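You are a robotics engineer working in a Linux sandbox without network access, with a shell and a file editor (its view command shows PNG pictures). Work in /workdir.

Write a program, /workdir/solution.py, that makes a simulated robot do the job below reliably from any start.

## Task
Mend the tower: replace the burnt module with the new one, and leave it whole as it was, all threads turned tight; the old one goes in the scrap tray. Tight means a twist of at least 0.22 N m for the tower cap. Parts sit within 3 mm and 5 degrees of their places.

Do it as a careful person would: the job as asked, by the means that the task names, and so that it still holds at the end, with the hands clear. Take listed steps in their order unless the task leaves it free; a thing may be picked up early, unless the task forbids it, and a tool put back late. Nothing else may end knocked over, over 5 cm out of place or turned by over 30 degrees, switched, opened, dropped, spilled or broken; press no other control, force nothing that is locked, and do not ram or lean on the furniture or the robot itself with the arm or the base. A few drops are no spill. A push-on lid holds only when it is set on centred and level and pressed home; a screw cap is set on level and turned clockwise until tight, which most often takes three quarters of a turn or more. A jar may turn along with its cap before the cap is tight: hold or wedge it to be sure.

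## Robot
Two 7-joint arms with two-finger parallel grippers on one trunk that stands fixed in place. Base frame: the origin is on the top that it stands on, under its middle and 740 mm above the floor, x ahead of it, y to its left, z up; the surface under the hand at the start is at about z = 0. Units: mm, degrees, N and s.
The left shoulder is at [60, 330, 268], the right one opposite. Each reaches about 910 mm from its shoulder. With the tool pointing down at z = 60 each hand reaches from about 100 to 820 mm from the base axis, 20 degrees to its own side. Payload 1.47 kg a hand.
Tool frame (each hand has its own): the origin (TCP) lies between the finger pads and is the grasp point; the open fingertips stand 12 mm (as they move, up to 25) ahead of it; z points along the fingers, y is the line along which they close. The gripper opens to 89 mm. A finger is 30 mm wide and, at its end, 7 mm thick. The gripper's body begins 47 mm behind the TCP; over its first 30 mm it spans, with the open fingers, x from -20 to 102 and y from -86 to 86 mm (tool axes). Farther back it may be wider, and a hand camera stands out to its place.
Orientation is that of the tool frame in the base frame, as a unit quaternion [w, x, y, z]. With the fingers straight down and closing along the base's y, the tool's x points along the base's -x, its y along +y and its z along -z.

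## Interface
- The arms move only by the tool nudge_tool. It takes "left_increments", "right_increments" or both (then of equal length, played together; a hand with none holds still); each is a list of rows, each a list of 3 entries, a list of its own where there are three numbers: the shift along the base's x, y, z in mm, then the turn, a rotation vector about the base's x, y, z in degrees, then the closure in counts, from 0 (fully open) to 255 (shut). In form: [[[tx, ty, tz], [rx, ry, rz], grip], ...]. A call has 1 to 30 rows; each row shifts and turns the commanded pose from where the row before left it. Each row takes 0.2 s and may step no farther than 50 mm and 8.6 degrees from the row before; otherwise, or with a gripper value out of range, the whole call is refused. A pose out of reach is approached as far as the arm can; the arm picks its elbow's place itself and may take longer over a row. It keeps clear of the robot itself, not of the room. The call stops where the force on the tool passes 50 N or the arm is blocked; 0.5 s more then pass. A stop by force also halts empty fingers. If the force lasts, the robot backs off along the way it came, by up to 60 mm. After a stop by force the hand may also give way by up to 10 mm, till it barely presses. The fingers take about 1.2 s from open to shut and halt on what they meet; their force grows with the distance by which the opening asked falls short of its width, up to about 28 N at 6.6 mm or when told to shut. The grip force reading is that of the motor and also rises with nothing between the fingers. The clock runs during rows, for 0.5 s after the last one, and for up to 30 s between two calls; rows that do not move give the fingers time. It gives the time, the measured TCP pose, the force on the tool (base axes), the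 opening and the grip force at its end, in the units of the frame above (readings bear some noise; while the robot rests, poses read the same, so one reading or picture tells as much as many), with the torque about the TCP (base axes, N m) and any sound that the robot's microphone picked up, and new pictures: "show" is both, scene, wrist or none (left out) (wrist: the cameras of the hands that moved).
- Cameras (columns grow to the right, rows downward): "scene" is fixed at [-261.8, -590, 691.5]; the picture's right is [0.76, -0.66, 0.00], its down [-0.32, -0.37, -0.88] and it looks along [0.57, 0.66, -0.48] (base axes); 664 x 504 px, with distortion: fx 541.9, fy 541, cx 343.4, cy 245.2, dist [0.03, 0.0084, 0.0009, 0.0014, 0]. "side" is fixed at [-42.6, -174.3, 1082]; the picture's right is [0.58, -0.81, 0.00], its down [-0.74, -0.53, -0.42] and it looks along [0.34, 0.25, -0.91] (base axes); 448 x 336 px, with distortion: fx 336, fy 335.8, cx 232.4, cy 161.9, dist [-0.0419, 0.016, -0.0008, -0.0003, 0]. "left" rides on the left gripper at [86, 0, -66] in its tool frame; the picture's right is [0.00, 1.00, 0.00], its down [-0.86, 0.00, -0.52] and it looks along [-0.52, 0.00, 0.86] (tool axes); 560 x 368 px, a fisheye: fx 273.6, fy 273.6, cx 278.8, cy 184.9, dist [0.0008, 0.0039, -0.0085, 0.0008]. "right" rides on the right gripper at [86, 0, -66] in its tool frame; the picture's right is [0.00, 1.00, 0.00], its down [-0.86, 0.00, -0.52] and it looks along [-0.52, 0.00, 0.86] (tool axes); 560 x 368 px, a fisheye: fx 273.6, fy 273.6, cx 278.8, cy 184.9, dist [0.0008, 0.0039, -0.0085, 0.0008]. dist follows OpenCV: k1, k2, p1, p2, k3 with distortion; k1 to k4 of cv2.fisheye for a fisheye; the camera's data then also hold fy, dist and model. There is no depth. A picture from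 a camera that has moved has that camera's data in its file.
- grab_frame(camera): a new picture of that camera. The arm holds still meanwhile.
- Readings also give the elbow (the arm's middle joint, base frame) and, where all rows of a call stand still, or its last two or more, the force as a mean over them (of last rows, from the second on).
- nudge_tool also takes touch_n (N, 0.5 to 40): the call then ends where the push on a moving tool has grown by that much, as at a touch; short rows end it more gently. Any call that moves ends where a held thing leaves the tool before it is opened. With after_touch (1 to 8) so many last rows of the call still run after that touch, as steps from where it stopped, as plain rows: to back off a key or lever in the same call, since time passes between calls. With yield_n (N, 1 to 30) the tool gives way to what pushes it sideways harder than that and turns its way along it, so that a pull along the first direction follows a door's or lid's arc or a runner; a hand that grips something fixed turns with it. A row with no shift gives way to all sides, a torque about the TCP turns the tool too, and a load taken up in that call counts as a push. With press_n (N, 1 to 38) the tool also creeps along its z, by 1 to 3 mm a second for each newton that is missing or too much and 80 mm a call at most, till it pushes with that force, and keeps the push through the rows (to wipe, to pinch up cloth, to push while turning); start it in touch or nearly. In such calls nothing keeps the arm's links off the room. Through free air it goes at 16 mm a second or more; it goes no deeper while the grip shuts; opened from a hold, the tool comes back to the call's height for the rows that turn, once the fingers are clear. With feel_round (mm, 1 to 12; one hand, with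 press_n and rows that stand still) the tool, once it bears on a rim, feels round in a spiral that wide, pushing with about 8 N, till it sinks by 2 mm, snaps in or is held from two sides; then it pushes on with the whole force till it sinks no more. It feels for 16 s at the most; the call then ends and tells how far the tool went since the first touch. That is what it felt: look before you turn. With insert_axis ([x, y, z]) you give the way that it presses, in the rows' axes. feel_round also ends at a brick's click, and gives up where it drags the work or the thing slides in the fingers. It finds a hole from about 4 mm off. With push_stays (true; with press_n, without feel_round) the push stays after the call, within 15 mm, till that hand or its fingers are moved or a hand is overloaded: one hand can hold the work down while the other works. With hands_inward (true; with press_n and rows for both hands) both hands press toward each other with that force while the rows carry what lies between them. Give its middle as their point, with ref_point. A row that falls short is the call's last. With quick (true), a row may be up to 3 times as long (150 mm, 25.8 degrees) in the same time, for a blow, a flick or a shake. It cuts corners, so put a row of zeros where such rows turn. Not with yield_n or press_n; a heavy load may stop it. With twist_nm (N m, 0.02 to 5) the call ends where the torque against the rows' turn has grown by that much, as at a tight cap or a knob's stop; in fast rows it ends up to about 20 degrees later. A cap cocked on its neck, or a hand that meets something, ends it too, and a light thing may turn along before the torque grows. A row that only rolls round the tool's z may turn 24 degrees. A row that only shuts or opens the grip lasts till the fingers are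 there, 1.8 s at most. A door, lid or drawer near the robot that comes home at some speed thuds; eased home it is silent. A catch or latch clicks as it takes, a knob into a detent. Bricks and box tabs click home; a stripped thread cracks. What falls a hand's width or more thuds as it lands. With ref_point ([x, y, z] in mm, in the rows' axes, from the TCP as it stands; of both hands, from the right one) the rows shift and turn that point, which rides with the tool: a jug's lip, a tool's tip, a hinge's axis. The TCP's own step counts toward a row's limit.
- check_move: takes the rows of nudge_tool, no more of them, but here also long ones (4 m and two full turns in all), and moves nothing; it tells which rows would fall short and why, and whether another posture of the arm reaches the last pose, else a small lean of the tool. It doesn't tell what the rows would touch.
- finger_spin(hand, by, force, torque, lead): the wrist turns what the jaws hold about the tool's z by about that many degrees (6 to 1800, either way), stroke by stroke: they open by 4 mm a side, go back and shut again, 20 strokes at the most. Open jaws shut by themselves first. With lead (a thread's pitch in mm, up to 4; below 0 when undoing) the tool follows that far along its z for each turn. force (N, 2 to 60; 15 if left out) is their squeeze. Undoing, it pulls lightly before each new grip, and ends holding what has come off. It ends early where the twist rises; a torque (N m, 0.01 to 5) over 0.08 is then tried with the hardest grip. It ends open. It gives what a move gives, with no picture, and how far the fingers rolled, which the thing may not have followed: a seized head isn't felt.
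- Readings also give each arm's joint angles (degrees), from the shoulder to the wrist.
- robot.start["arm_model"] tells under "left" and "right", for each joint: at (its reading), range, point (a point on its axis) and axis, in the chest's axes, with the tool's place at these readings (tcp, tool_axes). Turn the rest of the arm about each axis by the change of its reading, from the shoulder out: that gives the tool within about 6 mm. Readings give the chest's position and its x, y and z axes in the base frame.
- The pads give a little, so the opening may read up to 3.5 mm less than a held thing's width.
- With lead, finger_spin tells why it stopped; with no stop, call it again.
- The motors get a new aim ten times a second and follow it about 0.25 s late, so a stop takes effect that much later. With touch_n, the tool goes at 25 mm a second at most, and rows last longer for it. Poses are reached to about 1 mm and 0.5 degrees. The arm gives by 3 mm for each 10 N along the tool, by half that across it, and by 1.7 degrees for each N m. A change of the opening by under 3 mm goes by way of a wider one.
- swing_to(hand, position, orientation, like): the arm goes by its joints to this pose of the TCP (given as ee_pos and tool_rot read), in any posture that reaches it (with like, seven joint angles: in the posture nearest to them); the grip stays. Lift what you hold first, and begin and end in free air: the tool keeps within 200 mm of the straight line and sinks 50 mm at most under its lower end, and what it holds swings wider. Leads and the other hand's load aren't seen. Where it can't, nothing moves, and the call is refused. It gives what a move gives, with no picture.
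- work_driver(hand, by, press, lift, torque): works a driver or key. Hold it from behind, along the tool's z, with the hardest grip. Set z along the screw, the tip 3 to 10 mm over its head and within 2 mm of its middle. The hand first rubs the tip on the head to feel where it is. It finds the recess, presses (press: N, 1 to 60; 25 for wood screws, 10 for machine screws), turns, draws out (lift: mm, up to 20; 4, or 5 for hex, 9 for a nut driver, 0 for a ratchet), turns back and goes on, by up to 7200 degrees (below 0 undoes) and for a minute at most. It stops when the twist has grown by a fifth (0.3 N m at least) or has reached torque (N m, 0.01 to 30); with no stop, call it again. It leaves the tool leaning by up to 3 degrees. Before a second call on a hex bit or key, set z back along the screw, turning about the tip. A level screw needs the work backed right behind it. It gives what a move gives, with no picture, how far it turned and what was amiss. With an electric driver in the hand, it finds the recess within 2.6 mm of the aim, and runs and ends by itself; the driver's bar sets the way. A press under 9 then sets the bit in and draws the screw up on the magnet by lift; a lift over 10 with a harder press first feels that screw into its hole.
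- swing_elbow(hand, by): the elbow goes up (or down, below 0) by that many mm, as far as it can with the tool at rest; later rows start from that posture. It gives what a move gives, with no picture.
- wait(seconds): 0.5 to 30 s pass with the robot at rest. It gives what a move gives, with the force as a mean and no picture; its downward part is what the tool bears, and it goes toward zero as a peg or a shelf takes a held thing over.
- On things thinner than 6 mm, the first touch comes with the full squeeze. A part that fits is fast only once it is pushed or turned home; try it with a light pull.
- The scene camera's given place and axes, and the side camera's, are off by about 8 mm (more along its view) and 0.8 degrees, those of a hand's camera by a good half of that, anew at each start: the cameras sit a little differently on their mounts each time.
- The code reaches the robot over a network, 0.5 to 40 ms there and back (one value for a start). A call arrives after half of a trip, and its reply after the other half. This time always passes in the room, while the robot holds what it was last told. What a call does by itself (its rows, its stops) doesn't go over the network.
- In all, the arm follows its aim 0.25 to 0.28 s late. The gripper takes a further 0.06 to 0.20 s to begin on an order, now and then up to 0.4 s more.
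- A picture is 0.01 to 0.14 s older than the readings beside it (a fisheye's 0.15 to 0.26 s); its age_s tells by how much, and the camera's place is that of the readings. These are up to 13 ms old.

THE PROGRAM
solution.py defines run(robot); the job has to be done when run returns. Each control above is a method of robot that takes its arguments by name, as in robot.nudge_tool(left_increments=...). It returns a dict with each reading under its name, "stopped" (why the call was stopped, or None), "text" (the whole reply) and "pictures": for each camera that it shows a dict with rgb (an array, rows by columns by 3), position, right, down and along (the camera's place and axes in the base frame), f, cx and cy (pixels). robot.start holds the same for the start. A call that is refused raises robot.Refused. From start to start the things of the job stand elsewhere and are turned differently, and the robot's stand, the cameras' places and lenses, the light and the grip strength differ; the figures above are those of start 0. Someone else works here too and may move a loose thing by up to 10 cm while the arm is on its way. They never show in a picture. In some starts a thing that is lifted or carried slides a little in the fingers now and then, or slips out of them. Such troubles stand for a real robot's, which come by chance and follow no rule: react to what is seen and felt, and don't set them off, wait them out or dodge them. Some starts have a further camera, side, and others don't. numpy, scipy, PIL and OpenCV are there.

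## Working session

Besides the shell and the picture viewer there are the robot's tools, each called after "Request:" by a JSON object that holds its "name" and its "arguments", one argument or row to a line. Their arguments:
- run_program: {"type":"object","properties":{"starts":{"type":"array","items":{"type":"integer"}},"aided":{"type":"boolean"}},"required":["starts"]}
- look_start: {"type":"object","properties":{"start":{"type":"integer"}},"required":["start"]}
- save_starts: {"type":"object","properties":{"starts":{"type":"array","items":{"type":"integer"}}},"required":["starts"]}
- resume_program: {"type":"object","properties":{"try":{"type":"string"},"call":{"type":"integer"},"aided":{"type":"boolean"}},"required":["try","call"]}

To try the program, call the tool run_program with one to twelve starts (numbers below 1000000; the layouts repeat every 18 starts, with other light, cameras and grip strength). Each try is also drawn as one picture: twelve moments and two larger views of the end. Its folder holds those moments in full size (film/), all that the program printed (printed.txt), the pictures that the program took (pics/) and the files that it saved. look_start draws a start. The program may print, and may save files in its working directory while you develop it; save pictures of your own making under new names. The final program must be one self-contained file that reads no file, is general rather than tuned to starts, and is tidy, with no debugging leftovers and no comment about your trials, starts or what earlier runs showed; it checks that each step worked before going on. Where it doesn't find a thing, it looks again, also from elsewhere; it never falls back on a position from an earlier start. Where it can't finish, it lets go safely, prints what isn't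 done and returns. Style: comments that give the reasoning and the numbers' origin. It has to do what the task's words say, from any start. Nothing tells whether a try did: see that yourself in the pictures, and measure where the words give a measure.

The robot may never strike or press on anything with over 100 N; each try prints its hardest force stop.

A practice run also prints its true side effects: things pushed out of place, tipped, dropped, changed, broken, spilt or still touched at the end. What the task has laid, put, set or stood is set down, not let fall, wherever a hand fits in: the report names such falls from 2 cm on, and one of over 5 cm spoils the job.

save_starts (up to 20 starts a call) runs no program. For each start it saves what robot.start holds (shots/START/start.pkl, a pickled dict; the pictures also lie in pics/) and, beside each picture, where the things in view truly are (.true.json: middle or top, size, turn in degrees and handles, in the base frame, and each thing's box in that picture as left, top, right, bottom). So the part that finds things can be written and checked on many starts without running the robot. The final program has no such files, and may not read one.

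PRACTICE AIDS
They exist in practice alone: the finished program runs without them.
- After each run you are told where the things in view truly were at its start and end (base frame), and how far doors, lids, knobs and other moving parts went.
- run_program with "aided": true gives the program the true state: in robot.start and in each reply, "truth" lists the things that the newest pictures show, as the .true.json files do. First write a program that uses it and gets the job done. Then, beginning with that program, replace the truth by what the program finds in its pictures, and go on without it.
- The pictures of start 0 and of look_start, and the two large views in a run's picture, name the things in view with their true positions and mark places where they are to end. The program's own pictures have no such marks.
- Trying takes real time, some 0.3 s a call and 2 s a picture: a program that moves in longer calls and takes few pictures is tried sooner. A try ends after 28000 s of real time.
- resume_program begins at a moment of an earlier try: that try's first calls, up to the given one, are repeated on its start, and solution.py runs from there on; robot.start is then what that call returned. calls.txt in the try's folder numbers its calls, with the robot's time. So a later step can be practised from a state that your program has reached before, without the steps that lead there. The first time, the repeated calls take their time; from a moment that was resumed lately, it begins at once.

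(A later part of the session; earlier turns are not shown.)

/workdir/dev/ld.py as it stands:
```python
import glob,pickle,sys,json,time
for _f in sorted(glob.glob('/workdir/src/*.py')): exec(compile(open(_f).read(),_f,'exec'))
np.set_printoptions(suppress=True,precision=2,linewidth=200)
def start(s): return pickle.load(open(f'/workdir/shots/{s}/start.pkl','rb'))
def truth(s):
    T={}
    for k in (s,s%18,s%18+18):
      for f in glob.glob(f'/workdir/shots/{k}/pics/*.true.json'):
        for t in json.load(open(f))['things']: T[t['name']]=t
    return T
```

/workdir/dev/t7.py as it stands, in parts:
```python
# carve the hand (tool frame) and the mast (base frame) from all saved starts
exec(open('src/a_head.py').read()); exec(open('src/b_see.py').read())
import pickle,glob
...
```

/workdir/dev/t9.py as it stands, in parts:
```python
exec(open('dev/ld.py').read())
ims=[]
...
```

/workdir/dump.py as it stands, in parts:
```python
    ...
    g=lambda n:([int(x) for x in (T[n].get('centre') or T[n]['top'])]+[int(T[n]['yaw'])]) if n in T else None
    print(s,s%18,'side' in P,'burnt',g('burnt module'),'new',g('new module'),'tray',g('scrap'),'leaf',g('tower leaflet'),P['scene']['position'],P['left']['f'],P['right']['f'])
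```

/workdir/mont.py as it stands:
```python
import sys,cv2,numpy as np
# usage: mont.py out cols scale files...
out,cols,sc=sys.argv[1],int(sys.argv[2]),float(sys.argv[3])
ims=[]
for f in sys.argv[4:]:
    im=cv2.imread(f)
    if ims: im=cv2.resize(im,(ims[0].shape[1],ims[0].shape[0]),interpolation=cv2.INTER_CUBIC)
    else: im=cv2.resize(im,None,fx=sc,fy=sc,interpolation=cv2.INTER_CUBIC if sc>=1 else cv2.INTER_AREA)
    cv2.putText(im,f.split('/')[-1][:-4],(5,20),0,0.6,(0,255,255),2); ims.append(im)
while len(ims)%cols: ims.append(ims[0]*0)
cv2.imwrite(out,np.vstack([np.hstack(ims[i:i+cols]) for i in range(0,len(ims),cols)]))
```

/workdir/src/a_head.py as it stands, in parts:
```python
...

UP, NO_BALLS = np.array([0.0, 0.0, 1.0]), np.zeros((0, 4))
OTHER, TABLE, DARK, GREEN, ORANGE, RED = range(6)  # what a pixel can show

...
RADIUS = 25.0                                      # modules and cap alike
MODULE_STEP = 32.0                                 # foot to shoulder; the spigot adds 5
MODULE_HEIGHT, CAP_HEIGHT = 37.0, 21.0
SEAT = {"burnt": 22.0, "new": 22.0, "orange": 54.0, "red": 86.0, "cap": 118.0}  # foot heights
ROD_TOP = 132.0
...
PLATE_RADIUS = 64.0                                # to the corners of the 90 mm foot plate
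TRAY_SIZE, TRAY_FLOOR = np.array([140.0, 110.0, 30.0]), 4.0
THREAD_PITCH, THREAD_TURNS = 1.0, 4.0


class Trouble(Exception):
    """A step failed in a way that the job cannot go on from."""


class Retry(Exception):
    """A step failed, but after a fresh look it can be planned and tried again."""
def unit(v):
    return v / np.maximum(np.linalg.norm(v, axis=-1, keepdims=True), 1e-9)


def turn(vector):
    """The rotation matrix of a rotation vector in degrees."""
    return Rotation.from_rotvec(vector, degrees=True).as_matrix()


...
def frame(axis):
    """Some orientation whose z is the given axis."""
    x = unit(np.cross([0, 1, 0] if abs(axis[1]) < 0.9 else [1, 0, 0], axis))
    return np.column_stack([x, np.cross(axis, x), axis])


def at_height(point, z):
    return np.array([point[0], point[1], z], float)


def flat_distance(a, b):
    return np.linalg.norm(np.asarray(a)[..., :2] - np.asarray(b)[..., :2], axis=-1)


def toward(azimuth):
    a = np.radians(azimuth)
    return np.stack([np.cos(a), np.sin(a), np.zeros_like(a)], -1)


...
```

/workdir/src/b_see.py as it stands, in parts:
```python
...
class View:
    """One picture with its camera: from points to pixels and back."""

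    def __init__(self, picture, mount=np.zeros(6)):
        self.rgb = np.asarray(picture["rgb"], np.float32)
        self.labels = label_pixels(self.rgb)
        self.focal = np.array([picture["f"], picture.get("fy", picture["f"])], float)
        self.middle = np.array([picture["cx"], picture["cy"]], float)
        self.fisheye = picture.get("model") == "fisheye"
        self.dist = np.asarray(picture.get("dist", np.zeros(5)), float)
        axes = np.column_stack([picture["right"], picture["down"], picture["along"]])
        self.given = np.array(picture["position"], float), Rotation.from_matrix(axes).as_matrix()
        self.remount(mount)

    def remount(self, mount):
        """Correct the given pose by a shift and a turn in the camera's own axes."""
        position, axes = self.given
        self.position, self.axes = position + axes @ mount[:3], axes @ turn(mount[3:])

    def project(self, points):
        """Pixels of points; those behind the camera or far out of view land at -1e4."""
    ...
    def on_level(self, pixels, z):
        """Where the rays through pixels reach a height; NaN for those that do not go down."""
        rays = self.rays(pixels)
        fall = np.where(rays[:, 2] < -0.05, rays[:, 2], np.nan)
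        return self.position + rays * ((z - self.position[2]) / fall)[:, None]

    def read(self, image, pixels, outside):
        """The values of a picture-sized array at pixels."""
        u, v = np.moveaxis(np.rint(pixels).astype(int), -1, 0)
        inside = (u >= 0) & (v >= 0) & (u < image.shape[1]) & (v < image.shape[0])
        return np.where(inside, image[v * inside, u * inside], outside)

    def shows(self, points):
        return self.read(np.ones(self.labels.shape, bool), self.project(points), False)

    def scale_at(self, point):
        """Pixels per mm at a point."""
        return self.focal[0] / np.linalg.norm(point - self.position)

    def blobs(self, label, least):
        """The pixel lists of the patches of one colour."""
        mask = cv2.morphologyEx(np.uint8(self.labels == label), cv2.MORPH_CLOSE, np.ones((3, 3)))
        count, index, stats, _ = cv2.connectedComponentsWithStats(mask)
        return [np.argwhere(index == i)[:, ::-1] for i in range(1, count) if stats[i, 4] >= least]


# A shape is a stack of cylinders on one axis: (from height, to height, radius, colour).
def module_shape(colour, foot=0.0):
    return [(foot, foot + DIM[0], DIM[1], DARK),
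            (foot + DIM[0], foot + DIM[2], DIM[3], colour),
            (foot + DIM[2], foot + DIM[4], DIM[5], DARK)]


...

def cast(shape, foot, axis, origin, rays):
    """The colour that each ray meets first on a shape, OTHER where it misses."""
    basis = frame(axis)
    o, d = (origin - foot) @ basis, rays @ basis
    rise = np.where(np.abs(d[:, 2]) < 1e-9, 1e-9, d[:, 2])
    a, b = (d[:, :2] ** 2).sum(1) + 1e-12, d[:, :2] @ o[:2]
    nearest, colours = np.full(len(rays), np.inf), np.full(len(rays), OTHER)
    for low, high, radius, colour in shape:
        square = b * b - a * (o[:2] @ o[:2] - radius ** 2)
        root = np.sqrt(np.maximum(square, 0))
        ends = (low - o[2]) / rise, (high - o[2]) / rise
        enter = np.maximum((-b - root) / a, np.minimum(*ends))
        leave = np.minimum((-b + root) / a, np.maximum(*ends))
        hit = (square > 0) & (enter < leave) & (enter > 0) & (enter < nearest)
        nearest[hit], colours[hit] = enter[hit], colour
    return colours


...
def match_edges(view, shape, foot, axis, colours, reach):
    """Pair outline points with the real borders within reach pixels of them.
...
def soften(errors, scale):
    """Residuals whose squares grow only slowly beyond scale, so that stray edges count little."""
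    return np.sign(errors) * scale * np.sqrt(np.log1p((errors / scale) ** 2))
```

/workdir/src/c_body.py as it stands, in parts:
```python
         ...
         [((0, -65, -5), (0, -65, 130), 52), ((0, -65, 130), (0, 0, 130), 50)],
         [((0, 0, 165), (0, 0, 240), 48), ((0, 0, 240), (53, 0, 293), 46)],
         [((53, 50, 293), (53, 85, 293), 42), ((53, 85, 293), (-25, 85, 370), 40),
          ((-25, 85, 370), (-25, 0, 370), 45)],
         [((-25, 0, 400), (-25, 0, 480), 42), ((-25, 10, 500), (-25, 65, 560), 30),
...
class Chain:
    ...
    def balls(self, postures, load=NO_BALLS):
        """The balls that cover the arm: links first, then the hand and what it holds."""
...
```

View /workdir/v/m2.png

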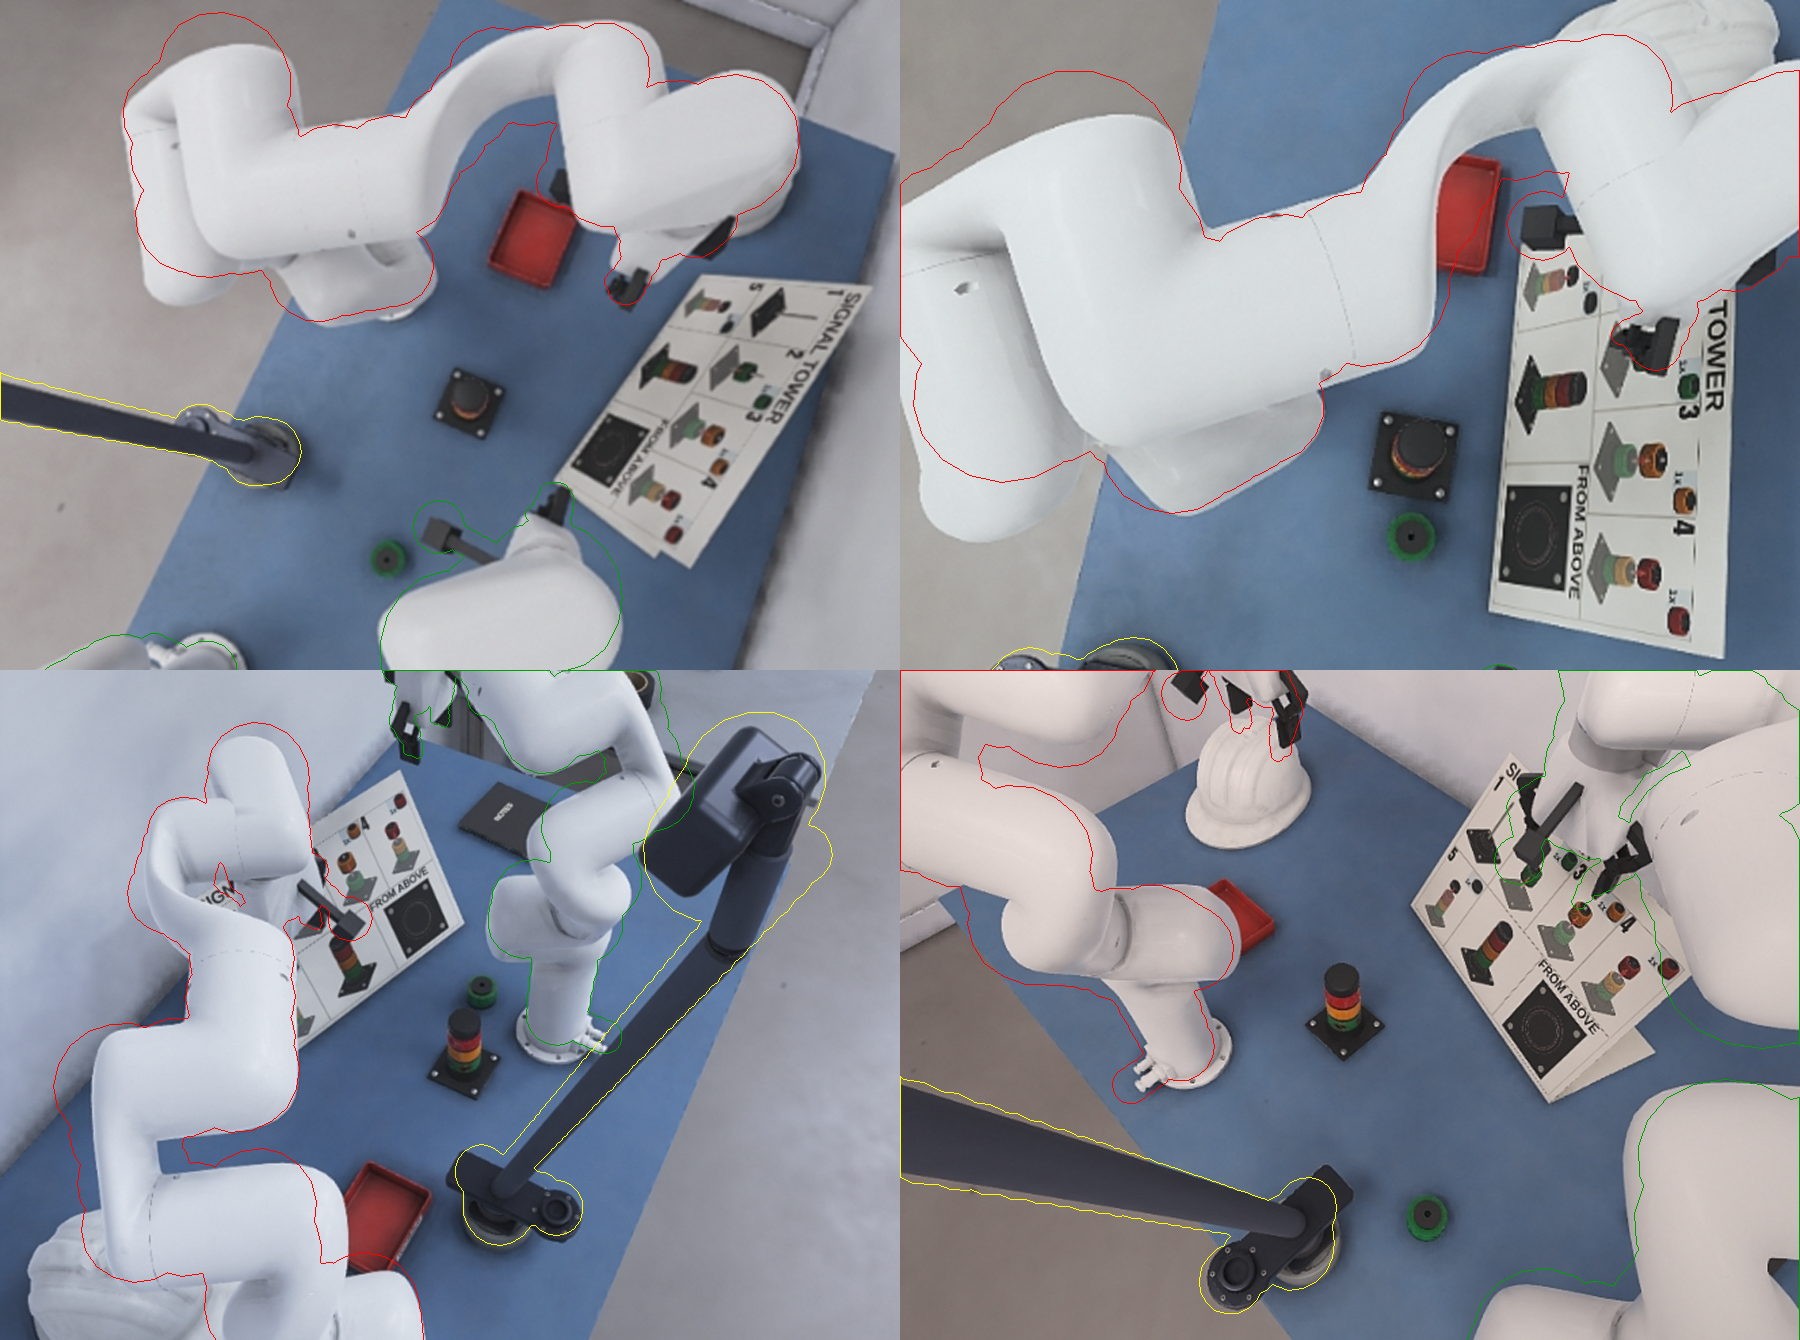

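View /workdir/v/m.png

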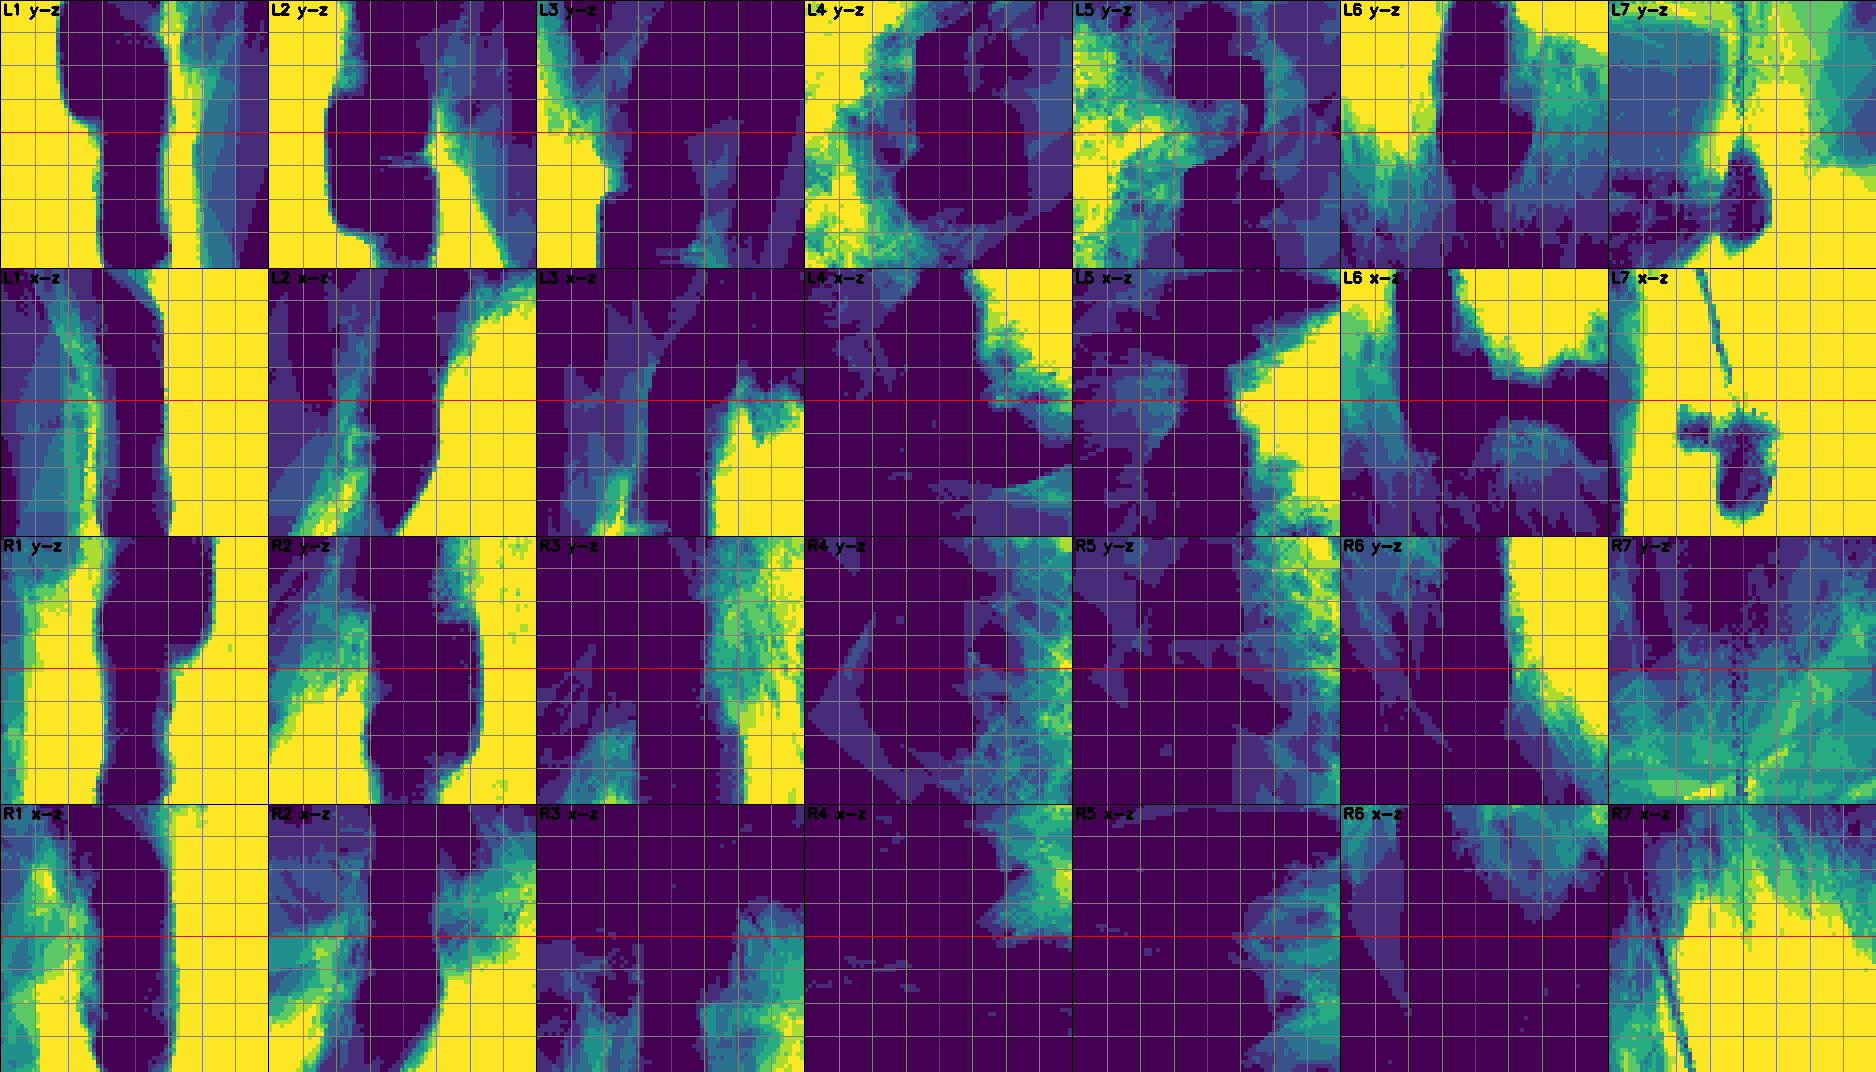

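```bash
cd /workdir && python3 - <<'E'
s=open('src/c_body.py').read()
s=s.replace('''         [((0, 0, 165), (0, 0, 240), 48), ((0, 0, 240), (53, 0, 293), 46)],
         [((53, 50, 293), (53, 85, 293), 42), ((53, 85, 293), (-25, 85, 370), 40),
          ((-25, 85, 370), (-25, 0, 370), 45)],''','''         [((0, 0, 165), (0, 0, 240), 48), ((53, -35, 293), (53, 20, 293), 48)],
         [((53, 66, 293), (-25, 66, 370), 44), ((-25, 33, 370), (-25, 0, 370), 45)],''')
open('src/c_body.py','w').write(s)
E
python3 dev/t4.py runs/009_start0 x | tail -32; python3 mont.py v/m2.png 3 1.1 runs/006_start3/b{1,2,3,7,8,9}.png runs/007_start3/c{6,7,8}.png; cat dev/e2.py dev/e3.py
```

```text
16 [ 1.85 -3.84 -2.75 -0.54  0.19  0.1 ] 1.4646421899374797
10 [ 1.39 -4.06 -2.34 -0.65  0.38 -0.01] 1.0662212231420731
6 [ 1.5  -4.31 -2.36 -0.75  0.35  0.04] 0.7751441285253794
4 [ 1.62 -4.39 -2.32 -0.78  0.31  0.08] 0.6073847979169043
3 [ 1.64 -4.32 -2.15 -0.74  0.3   0.08] 0.5206534863728021
3 [ 1.59 -4.34 -2.18 -0.75  0.32  0.06] 0.5194510764718421
k2 405 0.78 [-0.14 -0.04  0.09] [-0.12 -0.01] 0.49
k3 460 0.82 [-0.16  0.15  0.08] [-0.1  0.2] 0.49
k4 458 0.78 [-1.07 -0.94  0.8 ] [0.15 0.2 ] 0.56
k5 474 0.82 [ 0.13 -0.05 -0.24] [-0.06 -0.22] 0.47
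k6 389 0.76 [ 0.34 -0.42 -1.03] [ 0.01 -0.13] 0.47
k8 437 0.8 [ 0.63 -0.61 -0.84] [ 0.19 -0.24] 0.46
k9 375 0.71 [-0.06 -0.15 -0.47] [0.04 0.03] 0.47
k10 395 0.74 [-0.04 -0.09 -0.45] [0.07 0.11] 0.45
(0, np.float64(25.0), 'sil') 498 0.33 0.79
(5, np.float64(25.0), 'near') 63 0.13 1.01
(6, np.float64(25.0), 'near') 1234 0.11 0.6
(32, np.float64(17.5), 'near') 27 1.07 0.39
(32, np.float64(25.0), 'near') 1096 0.21 0.62
(100, np.float64(25.0), 'sil') 238 -0.11 0.69
(139, np.float64(21.5), 'far') 164 -0.78 0.82
(139, np.float64(21.5), 'near') 35 -0.65 0.23
def run(robot):
    b=B(robot); h='right'; b.g[h]=60
    z=144.
    for k in range(14):
        b.move(h,[260,200,z],ori(-120,0),g=70,astep=23,quiet=True) if k else b.move(h,[260,200,z],ori(-120,0),g=70,astep=8,quiet=True)
        b.move(h,g=255,quiet=True)
        r=b.move(h,[260,200,z],ori(55,0),astep=23); tr(r,'cap','red'); z0=b.pos(h)[2]
        r=b.move(h,[260,200,z+4],still=2)
        if b.pos(h)[2]-z0>2.5 and r[h+'_mean force'][2]>-2.5: break
        z+=0.5
        b.move(h,[260,200,z],quiet=True); b.move(h,g=70,quiet=True)
    r=b.move(h,[260,200,z+15],step=3,touch_n=10); tr(r,'cap','red'); b.pic(h,'b1')
    if r['stopped']: return
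    r=b.move(h,[260,200,z+50]); tr(r,'cap','red'); b.pic(h,'b2')
    b.move(h,[330,40,z+50]); b.move(h,[330,40,40]); r=b.move(h,[330,40,10],step=2,touch_n=4); tr(r,'cap')
    b.move(h,g=0); b.move(h,[330,40,100]); b.pic(h,'b3')
    b.move(h,[330,40,190]); b.move(h,[260,200,190]); b.pic(h,'b4')
    b.move(h,[260,200,140]); b.pic(h,'b5')
    b.move(h,[260,200,114]); b.move(h,g=255); b.pic(h,'b6')
    r=b.move(h,[260,200,140],step=5); tr(r,'red','orange'); b.pic(h,'b7')
    if r['stopped']: return
    r=b.move(h,[260,200,175],step=5); tr(r,'red','orange'); b.pic(h,'b8')
    r=b.move(h,[260,200,200]); b.pic(h,'b9')
    b.move(h,[420,-40,200]); b.move(h,[420,-40,45]); r=b.move(h,[420,-40,10],step=2,touch_n=4); tr(r,'red')
    b.move(h,g=0); b.move(h,[420,-40,190]); b.move(h,[260,200,190]); b.move(h,[260,200,130]); b.pic(h,'b10')
    b.move(h,[240,175,110],ori(50,38)); b.pic(h,'b11'); b.pic('scene','s11')
def settle(b,h,p,R=None,n=4,tol=0.3):
    p=np.array(p,float); b.move(h,p,R,still=1,quiet=True); es=[]
    for i in range(n):
        e=p-b.pos(h); es.append(e.round(1).tolist())
        if np.linalg.norm(e[:2])<tol: break
        b.move(h,b.p[h]+e,still=1,quiet=True)
    print('  settle',es,(p-b.pos(h)).round(1))
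def run(robot):
    b=B(robot); h='right'
    b.move(h,[240,175,150],quiet=True); b.move(h,[260,200,150],ori(50),quiet=True); settle(b,h,[260,200,100])
    b.move(h,b.p[h]-[0,0,30],step=2,touch_n=4); b.pic(h,'c1')
    settle(b,h,[260,200,88]); b.move(h,g=255); b.pic(h,'c2')
    r=b.move(h,b.p[h]+[0,0,90],step=6); tr(r,'orange')
    b.move(h,[300,200,250],quiet=True); b.move(h,[300,300,300],ori(70,85)); 
    b.move('left',[300,370,300],ori(-90,59)); b.pic('left','c3')
    b.move('left',[300,600,380],ori(0,0),quiet=True)
    b.move(h,[260,200,200],ori(50),quiet=True)
    for d in ([0,0],[1,0],[1.5,0],[2,0],[0,3],[0,-4]):
        settle(b,h,[260+d[0],200+d[1],172])
        r=b.move(h,b.p[h]-[0,0,24],step=1.5,touch_n=4); tr(r,'orange')
        b.move(h,[b.p[h][0],b.p[h][1],180],step=6,quiet=True)
    b.move(h,[400,70,180],quiet=True); b.move(h,[400,70,45],quiet=True); r=b.move(h,[400,70,10],step=2,touch_n=4); tr(r,'orange')
    b.move(h,g=0,quiet=True); b.move(h,[400,70,200],quiet=True)
    R=ori(30,32); off=-R[:,2]*8
    b.move(h,np.array([260,200,180])+off,R); b.pic(h,'c4')
    b.move(h,np.array([260,200,80])+off,R,step=10); b.pic(h,'c5')
    b.move(h,np.array([260,200,42])+off,R,step=3,touch_n=4); b.pic(h,'c6'); b.pic('scene','s6')
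    b.move(h,g=255); b.pic(h,'c7')
    r=b.move(h,b.p[h]+[0,0,125],step=6); tr(r,'burnt'); b.pic(h,'c8')
    b.move('left',[200,360,200],ori(-60,55)); b.pic('left','c9')
    b.move('left',[300,600,380],ori(0,0),quiet=True)
    K=Kin(AM['right'],np.array([0,0,268.]))
    for p,R,seed in (([300,0,220],ori(-90,0),None),([330,-100,220],ori(-90,0),None),([200,-330,200],ori(180,0),None),([300,0,220],ori(0,0),[0,0,0,100,180,-70,0])):
        q0=np.array(b.last[h+'_joint angles']); t0=b.last['time_s']
        q,e=K.ik(q0 if seed is None else seed,np.array(p,float),R,60)
        try:
            r=robot.swing_to(hand=h,position=p,orientation=qR(R),like=q[0].tolist()); b.last=r; b.sync(h)
            print('swing',q0,q.round(0),e.round(1),r[h+'_joint angles'],round(r['time_s']-t0,1),r[h+'_ee_pos'],r['stopped'],[l for l in r['text'].split('\n') if not l.startswith(('left_','right_','chest','time_s'))]); tr(r,'burnt')
        except robot.Refused as x: print('refused',x)
    r=robot.check_move(right_increments=[[[-200,-330,0],[0,0,0],255],[[0,0,-100],[0,0,0],255]]); r.pop("truth",0); print(r)
    r=robot.check_move(right_increments=[[[0,0,-100],[0,0,0],255]]); r.pop('truth',0); r.pop("truth",0); print(r)
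```

View /workdir/v/m2.png

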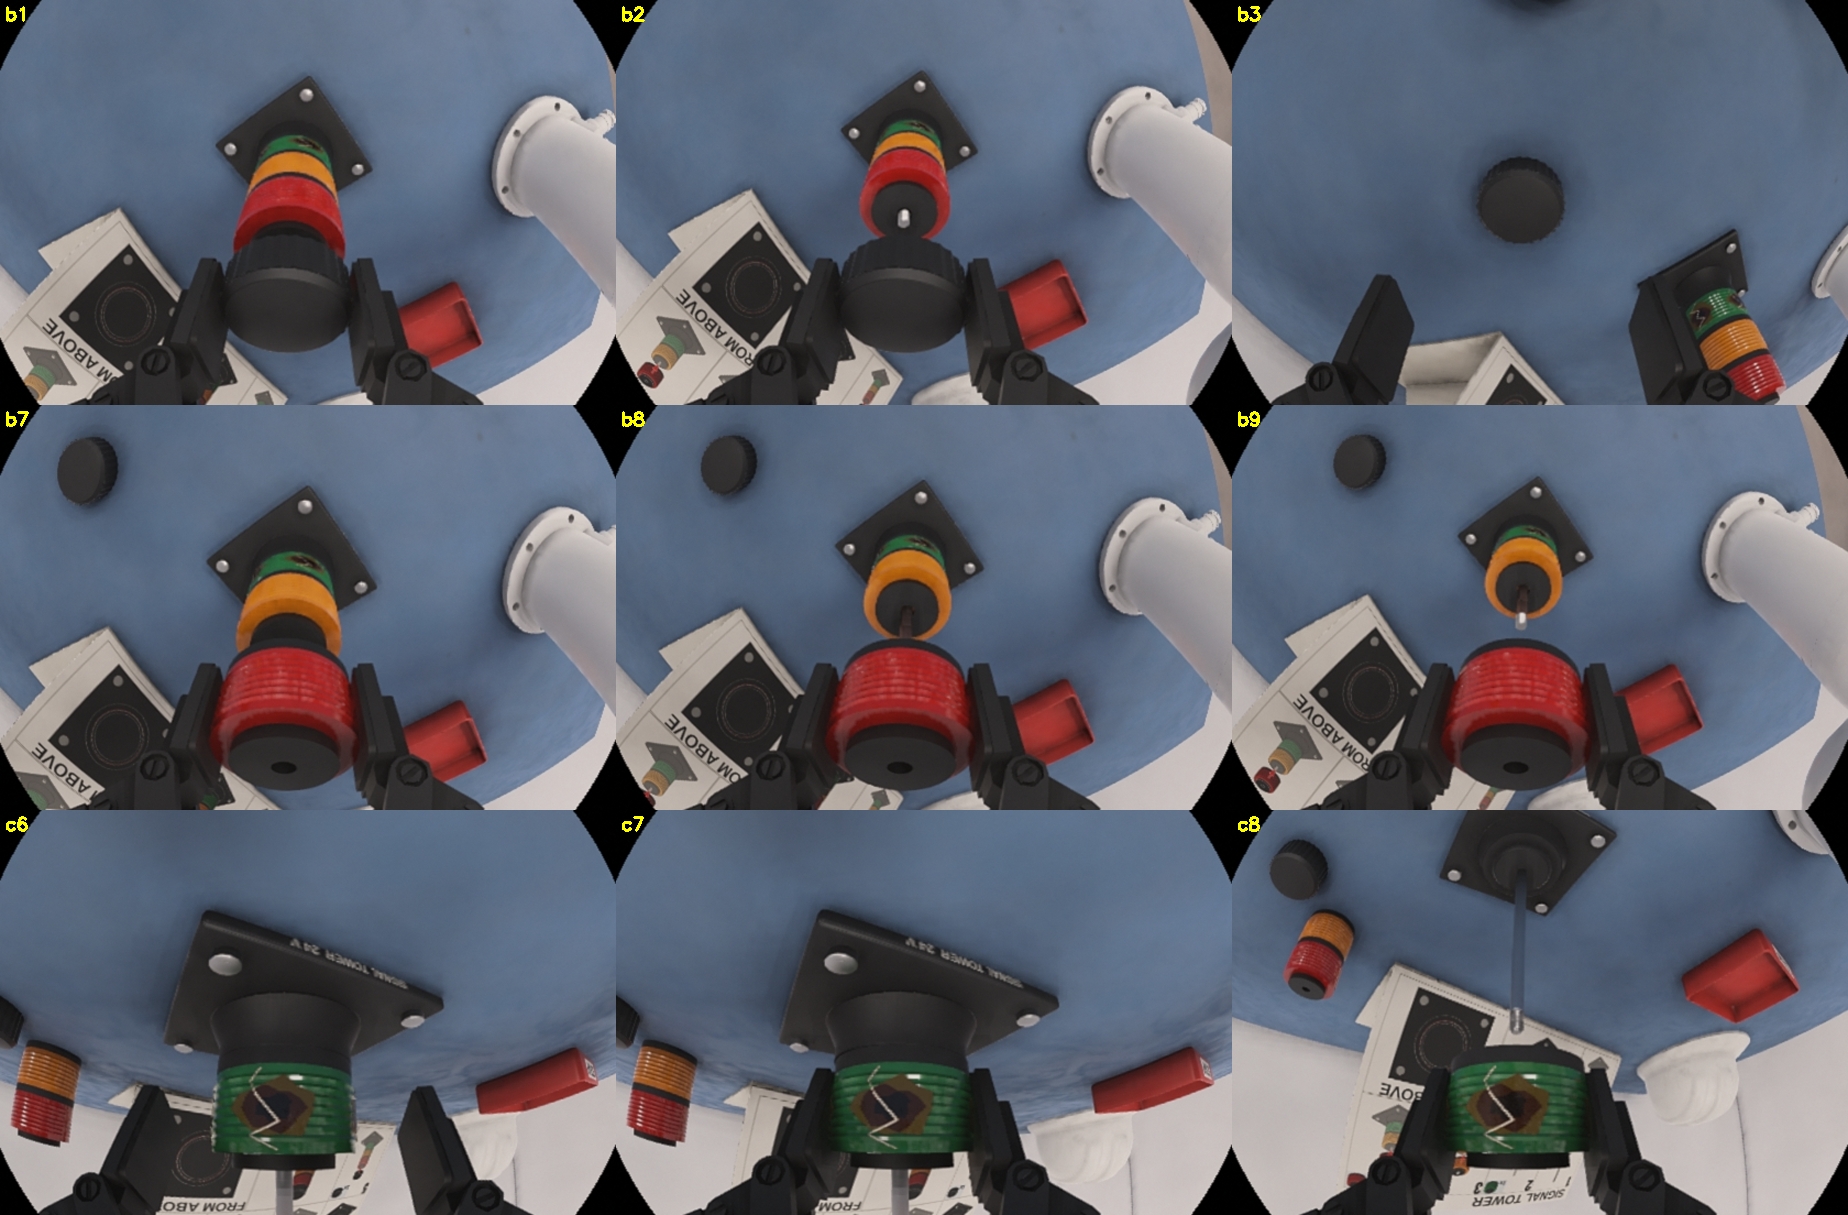

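```bash
cd /workdir && python3 - <<'E'
s=open('src/b_see.py').read()
a=s.index('def module_shape'); b=s.index('def cast')
s=s[:a]+'''def module_shape(colour):
    return [(0.0, 6.0, RADIUS, DARK), (6.0, MODULE_STEP, RADIUS, colour),
            (MODULE_STEP, MODULE_HEIGHT, 17.5, DARK)]


CAP_SHAPE = [(0.0, 17.0, RADIUS, DARK), (17.0, CAP_HEIGHT, 22.0, DARK)]


@dataclass(eq=False)
class Part:
    """A module or the cap, and where it was last known to be."""
    name: str
    colour: int
    seat: float                # height of its foot in the finished tower
    place: str = "rod"         # or "table", "tray", "hand", "lost"
    foot: np.ndarray = None    # the middle of its underside
    axis: np.ndarray = None    # from there toward its top

    @property
    def shape(self):
        return CAP_SHAPE if self.colour == DARK else module_shape(self.colour)

    @property
    def height(self):
        return self.shape[-1][1]

    @property
    def centre(self):
        return self.foot + self.axis * self.height / 2


def stack_shape(parts):
    """The shape of parts in their seats, from the table up."""
    return [(low + part.seat, high + part.seat, radius, colour)
            for part in parts for low, high, radius, colour in part.shape]


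'''+s[b:]
# View: pose passed in
s=s.replace('''    def __init__(self, picture, mount=np.zeros(6)):''','''    def __init__(self, picture):''')
s=s.replace('''        self.given = np.array(picture["position"], float), Rotation.from_matrix(axes).as_matrix()
        self.remount(mount)
''','''        self.given = np.array(picture["position"], float), Rotation.from_matrix(axes).as_matrix()
        self.position, self.axes = self.given
''')
s+='''

def edge_errors(view, match, reach, points=None):
    """How many pixels the paired outline points, maybe moved since, lie off their borders."""
    seen, normals, borders, _ = match
    offsets = view.project(seen if points is None else points) - borders
    return soften((offsets * normals).sum(1), max(reach / 5, 0.5))


def fit_pose(views, shape, foot, axis, colours, shifts, tilts=NO_AXES, doubt=10.0):
    """Shift and tilt a shape, along and about the given axes, till it lies on the real borders.

    doubt is how many mm the guess may be off. Gives the foot, the axis and the share of the
    outline that was found.
    """
    freedom = len(shifts)
    for distance in (doubt, doubt / 2, doubt / 4, 1, 1):
        centre = foot + axis * shape[-1][1] / 2
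        reaches = [max(3, int(distance * view.scale_at(centre))) for view in views]
        matches = [match_edges(v, shape, foot, axis, colours, r) for v, r in zip(views, reaches)]

        def moved(points, x):
            return centre + x[:freedom] @ shifts + (points - centre) @ turn(x[freedom:] @ tilts).T

        def errors(x):  # the last term holds still what the pictures do not tell
            return np.concatenate([edge_errors(v, m, r, moved(m[0], x))
                                   for v, m, r in zip(views, matches, reaches)] + [0.3 * x])

        best = least_squares(errors, np.zeros(freedom + len(tilts)), max_nfev=15).x
        foot, axis = moved(foot, best), turn(best[freedom:] @ tilts) @ axis
    return foot, axis, np.mean([match[3] for match in matches])


def fit_mount(views, shape, foot, colours):
    """Find together how a hand's camera sits on its mount and where an upright shape stands.

    The mount's error turns with the hand and the shape does not, so views from several sides
    tell the two apart. The weak pull toward zero matches the stated 4 mm and 0.4 degrees.
    """
    mount = np.zeros(6)
    for reach in (20, 12, 7, 4, 3, 3):
        matches = [match_edges(view, shape, foot, UP, colours, reach) for view in views]

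        def errors(x):
            for view in views:
                view.remount(x[:6])
            return np.concatenate([edge_errors(v, m, reach, m[0] + x[6:] @ LEVEL)
                                   for v, m in zip(views, matches)] + [x[:3] / 4, x[3:6] / 0.4])

        best = least_squares(errors, np.r_[mount, 0, 0], max_nfev=20).x
        errors(best)
        mount, foot = best[:6], foot + best[6:] @ LEVEL
    return mount, foot, np.mean([match[3] for match in matches])


def likeness(view, shape, foot, axis, colour):
    """Overlap, 0 to 1, of a colour's real pixels with those that the shape would give."""
    bands = [band for band in shape if band[3] == colour]
    centre = foot + axis * (bands[0][0] + bands[-1][1]) / 2
    disc = np.mgrid[-36:37:2, -36:37:2].reshape(2, -1).T
    points = centre + disc[np.hypot(*disc.T) < 36] @ frame(unit(centre - view.position)).T[:2]
    expected = cast(shape, foot, axis, view.position, points - view.position) == colour
    seen = view.labels_at(points) == colour
    return (expected & seen).sum() / max((expected | seen).sum(), 1)


def table_around(view, point, radius):
    """The share of bare table on a ring. It tells real things from the leaflet's drawings."""
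    ring = at_height(point, 0) + radius * toward(np.arange(0, 360, 10.0))
    return np.mean(view.labels_at(ring) == TABLE)


def patches(view, colour, z):
    """Where patches of a colour, and of about a part's size, would be at a height."""
    for blob in view.blobs(colour, 12):
        point = view.on_level([blob.mean(0)], z)[0]
        if np.all(np.abs(point) < 1000) and 120 < len(blob) / view.scale_at(point) ** 2 < 3500:
            yield point


def spot_tower(view, shape):
    """The best place for the whole tower in a view, with a score of 0 to 1."""
    colours, found = (GREEN, ORANGE, RED), [(0.0, None)]
    for point in patches(view, ORANGE, 73):
        # The patch lies on the near side, about 19 mm short of the axis.
        foot = at_height(point, 0) + 19 * unit(at_height(point - view.position, 0))
        if table_around(view, foot, PLATE_RADIUS + 15) > 0.25:
            foot = fit_pose([view], shape, foot, UP, colours, LEVEL)[0]
            found.append((np.median([likeness(view, shape, foot, UP, c) for c in colours]), foot))
    return max(found, key=lambda item: item[0])


def tray_scores(view):
    """How well the tray fits at each turn and floor cell: 1 is red all over, below 0 is table.

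    A cell lies under the tray if both the floor and the rim's height there look red. What
    hides the tray is neither red nor table, and so does not count.
    """
    low, high = (view.labels_at(FLOOR + z * UP) for z in (2, TRAY_SIZE[2] - 2))
    evidence = np.float32((low == RED) & (high == RED)) - ((low == TABLE) | (high == TABLE))
    cells = np.moveaxis(np.mgrid[-20:21, -20:21], 0, -1) * CELL
    boxes = [np.clip(0.5 - box_distance(cells, yaw) / CELL, 0, 1) for yaw in TRAY_YAWS]
    return np.array([cv2.filter2D(evidence, -1, box / box.sum()) for box in boxes])


def box_distance(offsets, yaw):
    """Level distance from the tray's outline, below zero inside it."""
    beyond = np.abs(offsets[..., :2] @ turn(yaw * UP)[:2, :2]) - TRAY_SIZE[:2] / 2
    return np.linalg.norm(np.maximum(beyond, 0), axis=-1) + np.minimum(beyond.max(-1), 0)
'''
s=s.replace('''    def shows(self, points):''','''    def labels_at(self, points):
        return self.read(self.labels, self.project(points), OTHER)

    def shows(self, points):''')
open('src/b_see.py','w').write(s)
s=open('src/a_head.py').read()
s=s.replace('''UP, NO_BALLS = np.array([0.0, 0.0, 1.0]), np.zeros((0, 4))
''','''UP, LEVEL = np.eye(3)[2], np.eye(3)[:2]
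NO_AXES, NO_BALLS = np.zeros((0, 3)), np.zeros((0, 4))
''')
s=s.replace("MODULE_HEIGHT, CAP_HEIGHT = 37.0, 21.0","MODULE_HEIGHT, CAP_HEIGHT = 37.0, 20.0")
a=s.index('SEAT = '); b=s.index('ROD_TOP')
s=s[:a]+"LOWEST_SEAT = 22.0\n"+s[b:]
s=s.replace('''THREAD_PITCH, THREAD_TURNS = 1.0, 4.0
''','''THREAD_PITCH, THREAD_TURNS = 1.0, 4.0

# The map of the table top covers all that the arms can reach.
CELL = 5.0
FLOOR = np.stack(np.meshgrid(np.arange(-500, 1000, CELL), np.arange(-1000, 1000, CELL), [0.0],
                             indexing="ij"), -1)[:, :, 0]
TRAY_YAWS = np.arange(0, 180, 6.0)
''')
open('src/a_head.py','w').write(s)
E
cat > src/d_room.py <<'E'

# ------------------------------------------------------------------------------ the room

class Room:
    """What stands in the arms' way: the job's own things, and whatever else hides the table.

    Space is free where a camera has seen the table through it. The rest counts as taken, near
    floor that was never seen bare and up to TALLEST (the leaflet, at 265, is the tallest thing).
    """
    STEP, TALLEST, CEILING = 2 * CELL, 290, 400

    def __init__(self, parts, inside):
        self.parts, self.tower, self.tray, self.tray_yaw = parts, None, None, 0.0
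        self.inside = inside  # points known to lie between the walls
        self.bare = np.zeros(FLOOR.shape[:2], bool)
        self.explained = np.zeros_like(self.bare)
        self.voxels = np.float32(
            FLOOR[::2, ::2, None] + np.arange(0, self.CEILING, self.STEP)[:, None] * UP)
        self.unseen = self.voxels[..., 2] <= self.TALLEST
        self.field = self.elbow_room = None

    def take_in(self, view):
        # A margin of 0.7 degrees round all that is not table allows for the camera's error.
        width = 2 * int(round(0.012 * view.focal[0])) + 1
        table = cv2.morphologyEx(np.uint8(view.labels == TABLE), cv2.MORPH_CLOSE, np.ones((3, 3)))
        table = cv2.erode(table, np.ones((width, width))) > 0
        self.bare |= view.read(table, view.project(FLOOR), False)
        self.unseen[self.unseen.copy()] = ~view.read(
            table, view.project(self.voxels[self.unseen]), False)
        self.field = None

    def explain(self, point, radius):
        """Floor that a known thing covers, with its rim of doubt, is no sign of another thing."""
        self.explained |= flat_distance(FLOOR, point) < radius + 20

    def update(self):
        """Work out the distance from each voxel to what is taken, and to the walls."""
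        if self.field is not None:
            return
        pieces, count = ndimage.label(self.bare | self.explained)
        table = pieces == 1 + np.argmax(ndimage.sum(self.bare, pieces, np.arange(count) + 1))
        foreign = ndimage.binary_opening(~table, np.ones((5, 5)))
        self.elbow_room = ndimage.distance_transform_edt(~foreign) * CELL
        # The leaflet's board overhangs its stand by up to 60 mm.
        taken = self.unseen & (self.elbow_room[::2, ::2, None] < 60)
        # The walls cannot be seen in depth, but they lie outside the hull of all that is known.
        known = np.vstack([np.argwhere(table), self.cell_of(self.inside).T])
        hull = cv2.fillConvexPoly(np.zeros(table.shape, np.uint8),
                                  cv2.convexHull(np.int32(known[:, ::-1])), 1)
        self.field = np.minimum(ndimage.distance_transform_edt(~taken) * self.STEP,
                                ndimage.distance_transform_edt(hull)[::2, ::2, None] * CELL)

    @staticmethod
    def cell_of(points):
        cells = np.rint((points[..., :2] - FLOOR[0, 0, :2]) / CELL).astype(int)
        return np.moveaxis(np.clip(cells, 0, np.array(FLOOR.shape[:2]) - 1), -1, 0)

    def posts(self, ignored):
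        """The known things as upright cylinders: middle, radius, height."""
        posts = [(part.centre, RADIUS + 2, 2 * part.centre[2]) for part in self.parts
                 if part.place in ("table", "tray") and part not in ignored]
        if self.tower is not None and "tower" not in ignored:
            posts += [(self.tower, RADIUS, ROD_TOP + 7), (self.tower, PLATE_RADIUS, 8)]
        return posts

    def clearance(self, balls, ignored=()):
        """The least distance, for each posture, from its balls to the things in the room."""
        self.update()
        centres, radii = balls[..., :3], balls[..., 3]
        index = np.moveaxis((centres - FLOOR[0, 0]) / self.STEP, -1, 0)
        distance = ndimage.map_coordinates(self.field, index, order=1, mode="nearest")
        walls = [(flat_distance(centres, middle) - radius, height)
                 for middle, radius, height in self.posts(ignored)]
        if self.tray is not None:
            walls.append((np.abs(box_distance(centres - self.tray, self.tray_yaw)), TRAY_SIZE[2]))
        for beside, height in walls:
            distance = np.minimum(distance, np.hypot(np.maximum(beside, 0),
                                                     np.maximum(centres[..., 2] - height, 0)))
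        return (distance - radii).min(-1)
E
cat > dev/t10.py <<'E'
exec(open('dev/ld.py').read())
P=[Part('b',GREEN,22),Part('o',ORANGE,54),Part('r',RED,86),Part('c',DARK,118)]
ims=[]
for s in map(int,sys.argv[1:]):
    d=start(s); T=truth(s); out=f'{s}:'; t0=time.time()
    room=Room([],np.zeros((1,3)))
    for c,p in d['pictures'].items():
        v=View(p); room.take_in(v)
        sc,f=spot_tower(v,stack_shape(P))
        if sc>0.05: out+=f' T{c[:2]} {sc:.2f} e{flat_distance(f,T["red module"]["centre"]):.0f}'
        S=tray_scores(v); k=np.unravel_index(S.argmax(),S.shape)
        if S[k]>.08: out+=f' | Y{c[:2]} {S[k]:.2f} e{flat_distance(FLOOR[k[1:]],T["scrap tray"]["centre"]):.0f} a{(TRAY_YAWS[k[0]]-T["scrap tray"]["yaw"]+90)%180-90:.0f}'
        for q in patches(v,GREEN,20):
            ta=table_around(v,q,42)
            if ta<.3: continue
            f,a,sh=fit_pose([v],P[0].shape,at_height(q,0),UP,(GREEN,),LEVEL)
            out+=f' | G{c[:2]} {ta:.1f} {likeness(v,P[0].shape,f,UP,GREEN):.2f} e{flat_distance(f,T["new module"]["centre"]):.0f}'
    room.update()
    print(out,round(time.time()-t0,1))
    h=(room.field<=0).sum(2)*8; im=cv2.cvtColor(np.uint8(np.clip(cv2.resize(h.astype(np.float32),None,fx=2,fy=2,interpolation=0),0,255)),cv2.COLOR_GRAY2BGR); im[room.bare,0]=200
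    for n in('tower leaflet','hard hat','notebook'):
        if n in T:
            t=T[n]; c=np.array([[1,1],[1,-1],[-1,-1],[-1,1]])*np.array(t['size'][:2])/2@turn(t['yaw']*UP)[:2,:2].T+t['centre'][:2]
            cv2.polylines(im,[np.int32(Room.cell_of(c).T[:,::-1])],True,(0,0,255))
    im=im[::-1,::-1].copy(); cv2.putText(im,str(s),(5,20),0,.6,(0,255,0),2); ims.append(im)
while len(ims)%5: ims.append(ims[0]*0)
cv2.imwrite('v/m.png',np.vstack([np.hstack(ims[i:i+5]) for i in range(0,len(ims),5)]))
E
python3 dev/t10.py $(seq 0 19)
```

```text
0: Tsc 0.79 e20 | Ysc 0.89 e27 a0 | Gsc 0.4 0.01 e12 Tri 0.07 e297 Tle 0.21 e287 Tsi 0.56 e9 | Ysi 0.42 e10 a-6 | Gsi 0.9 0.69 e11 1.5
1: Tsc 0.82 e50 | Ysc 0.96 e40 a0 | Gsc 0.4 0.09 e96 Tri 0.71 e10 | Yri 0.90 e14 a0 | Gri 1.0 0.87 e7 | Gri 0.5 0.00 e181 Tle 0.24 e279 Tsi 0.54 e8 | Ysi 0.93 e11 a0 | Gsi 0.9 0.71 e6 1.5Traceback (most recent call last):
  File "/workdir/dev/t10.py", line 12, in <module>
    if S[k]>.08: out+=f' | Y{c[:2]} {S[k]:.2f} e{flat_distance(FLOOR[k[1:]],T["scrap tray"]["centre"]):.0f} a{(TRAY_YAWS[k[0]]-T["scrap tray"]["yaw"]+90)%180-90:.0f}'
                                                                            ~^^^^^^^^^^^^^^
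KeyError: 'scrap tray'
```

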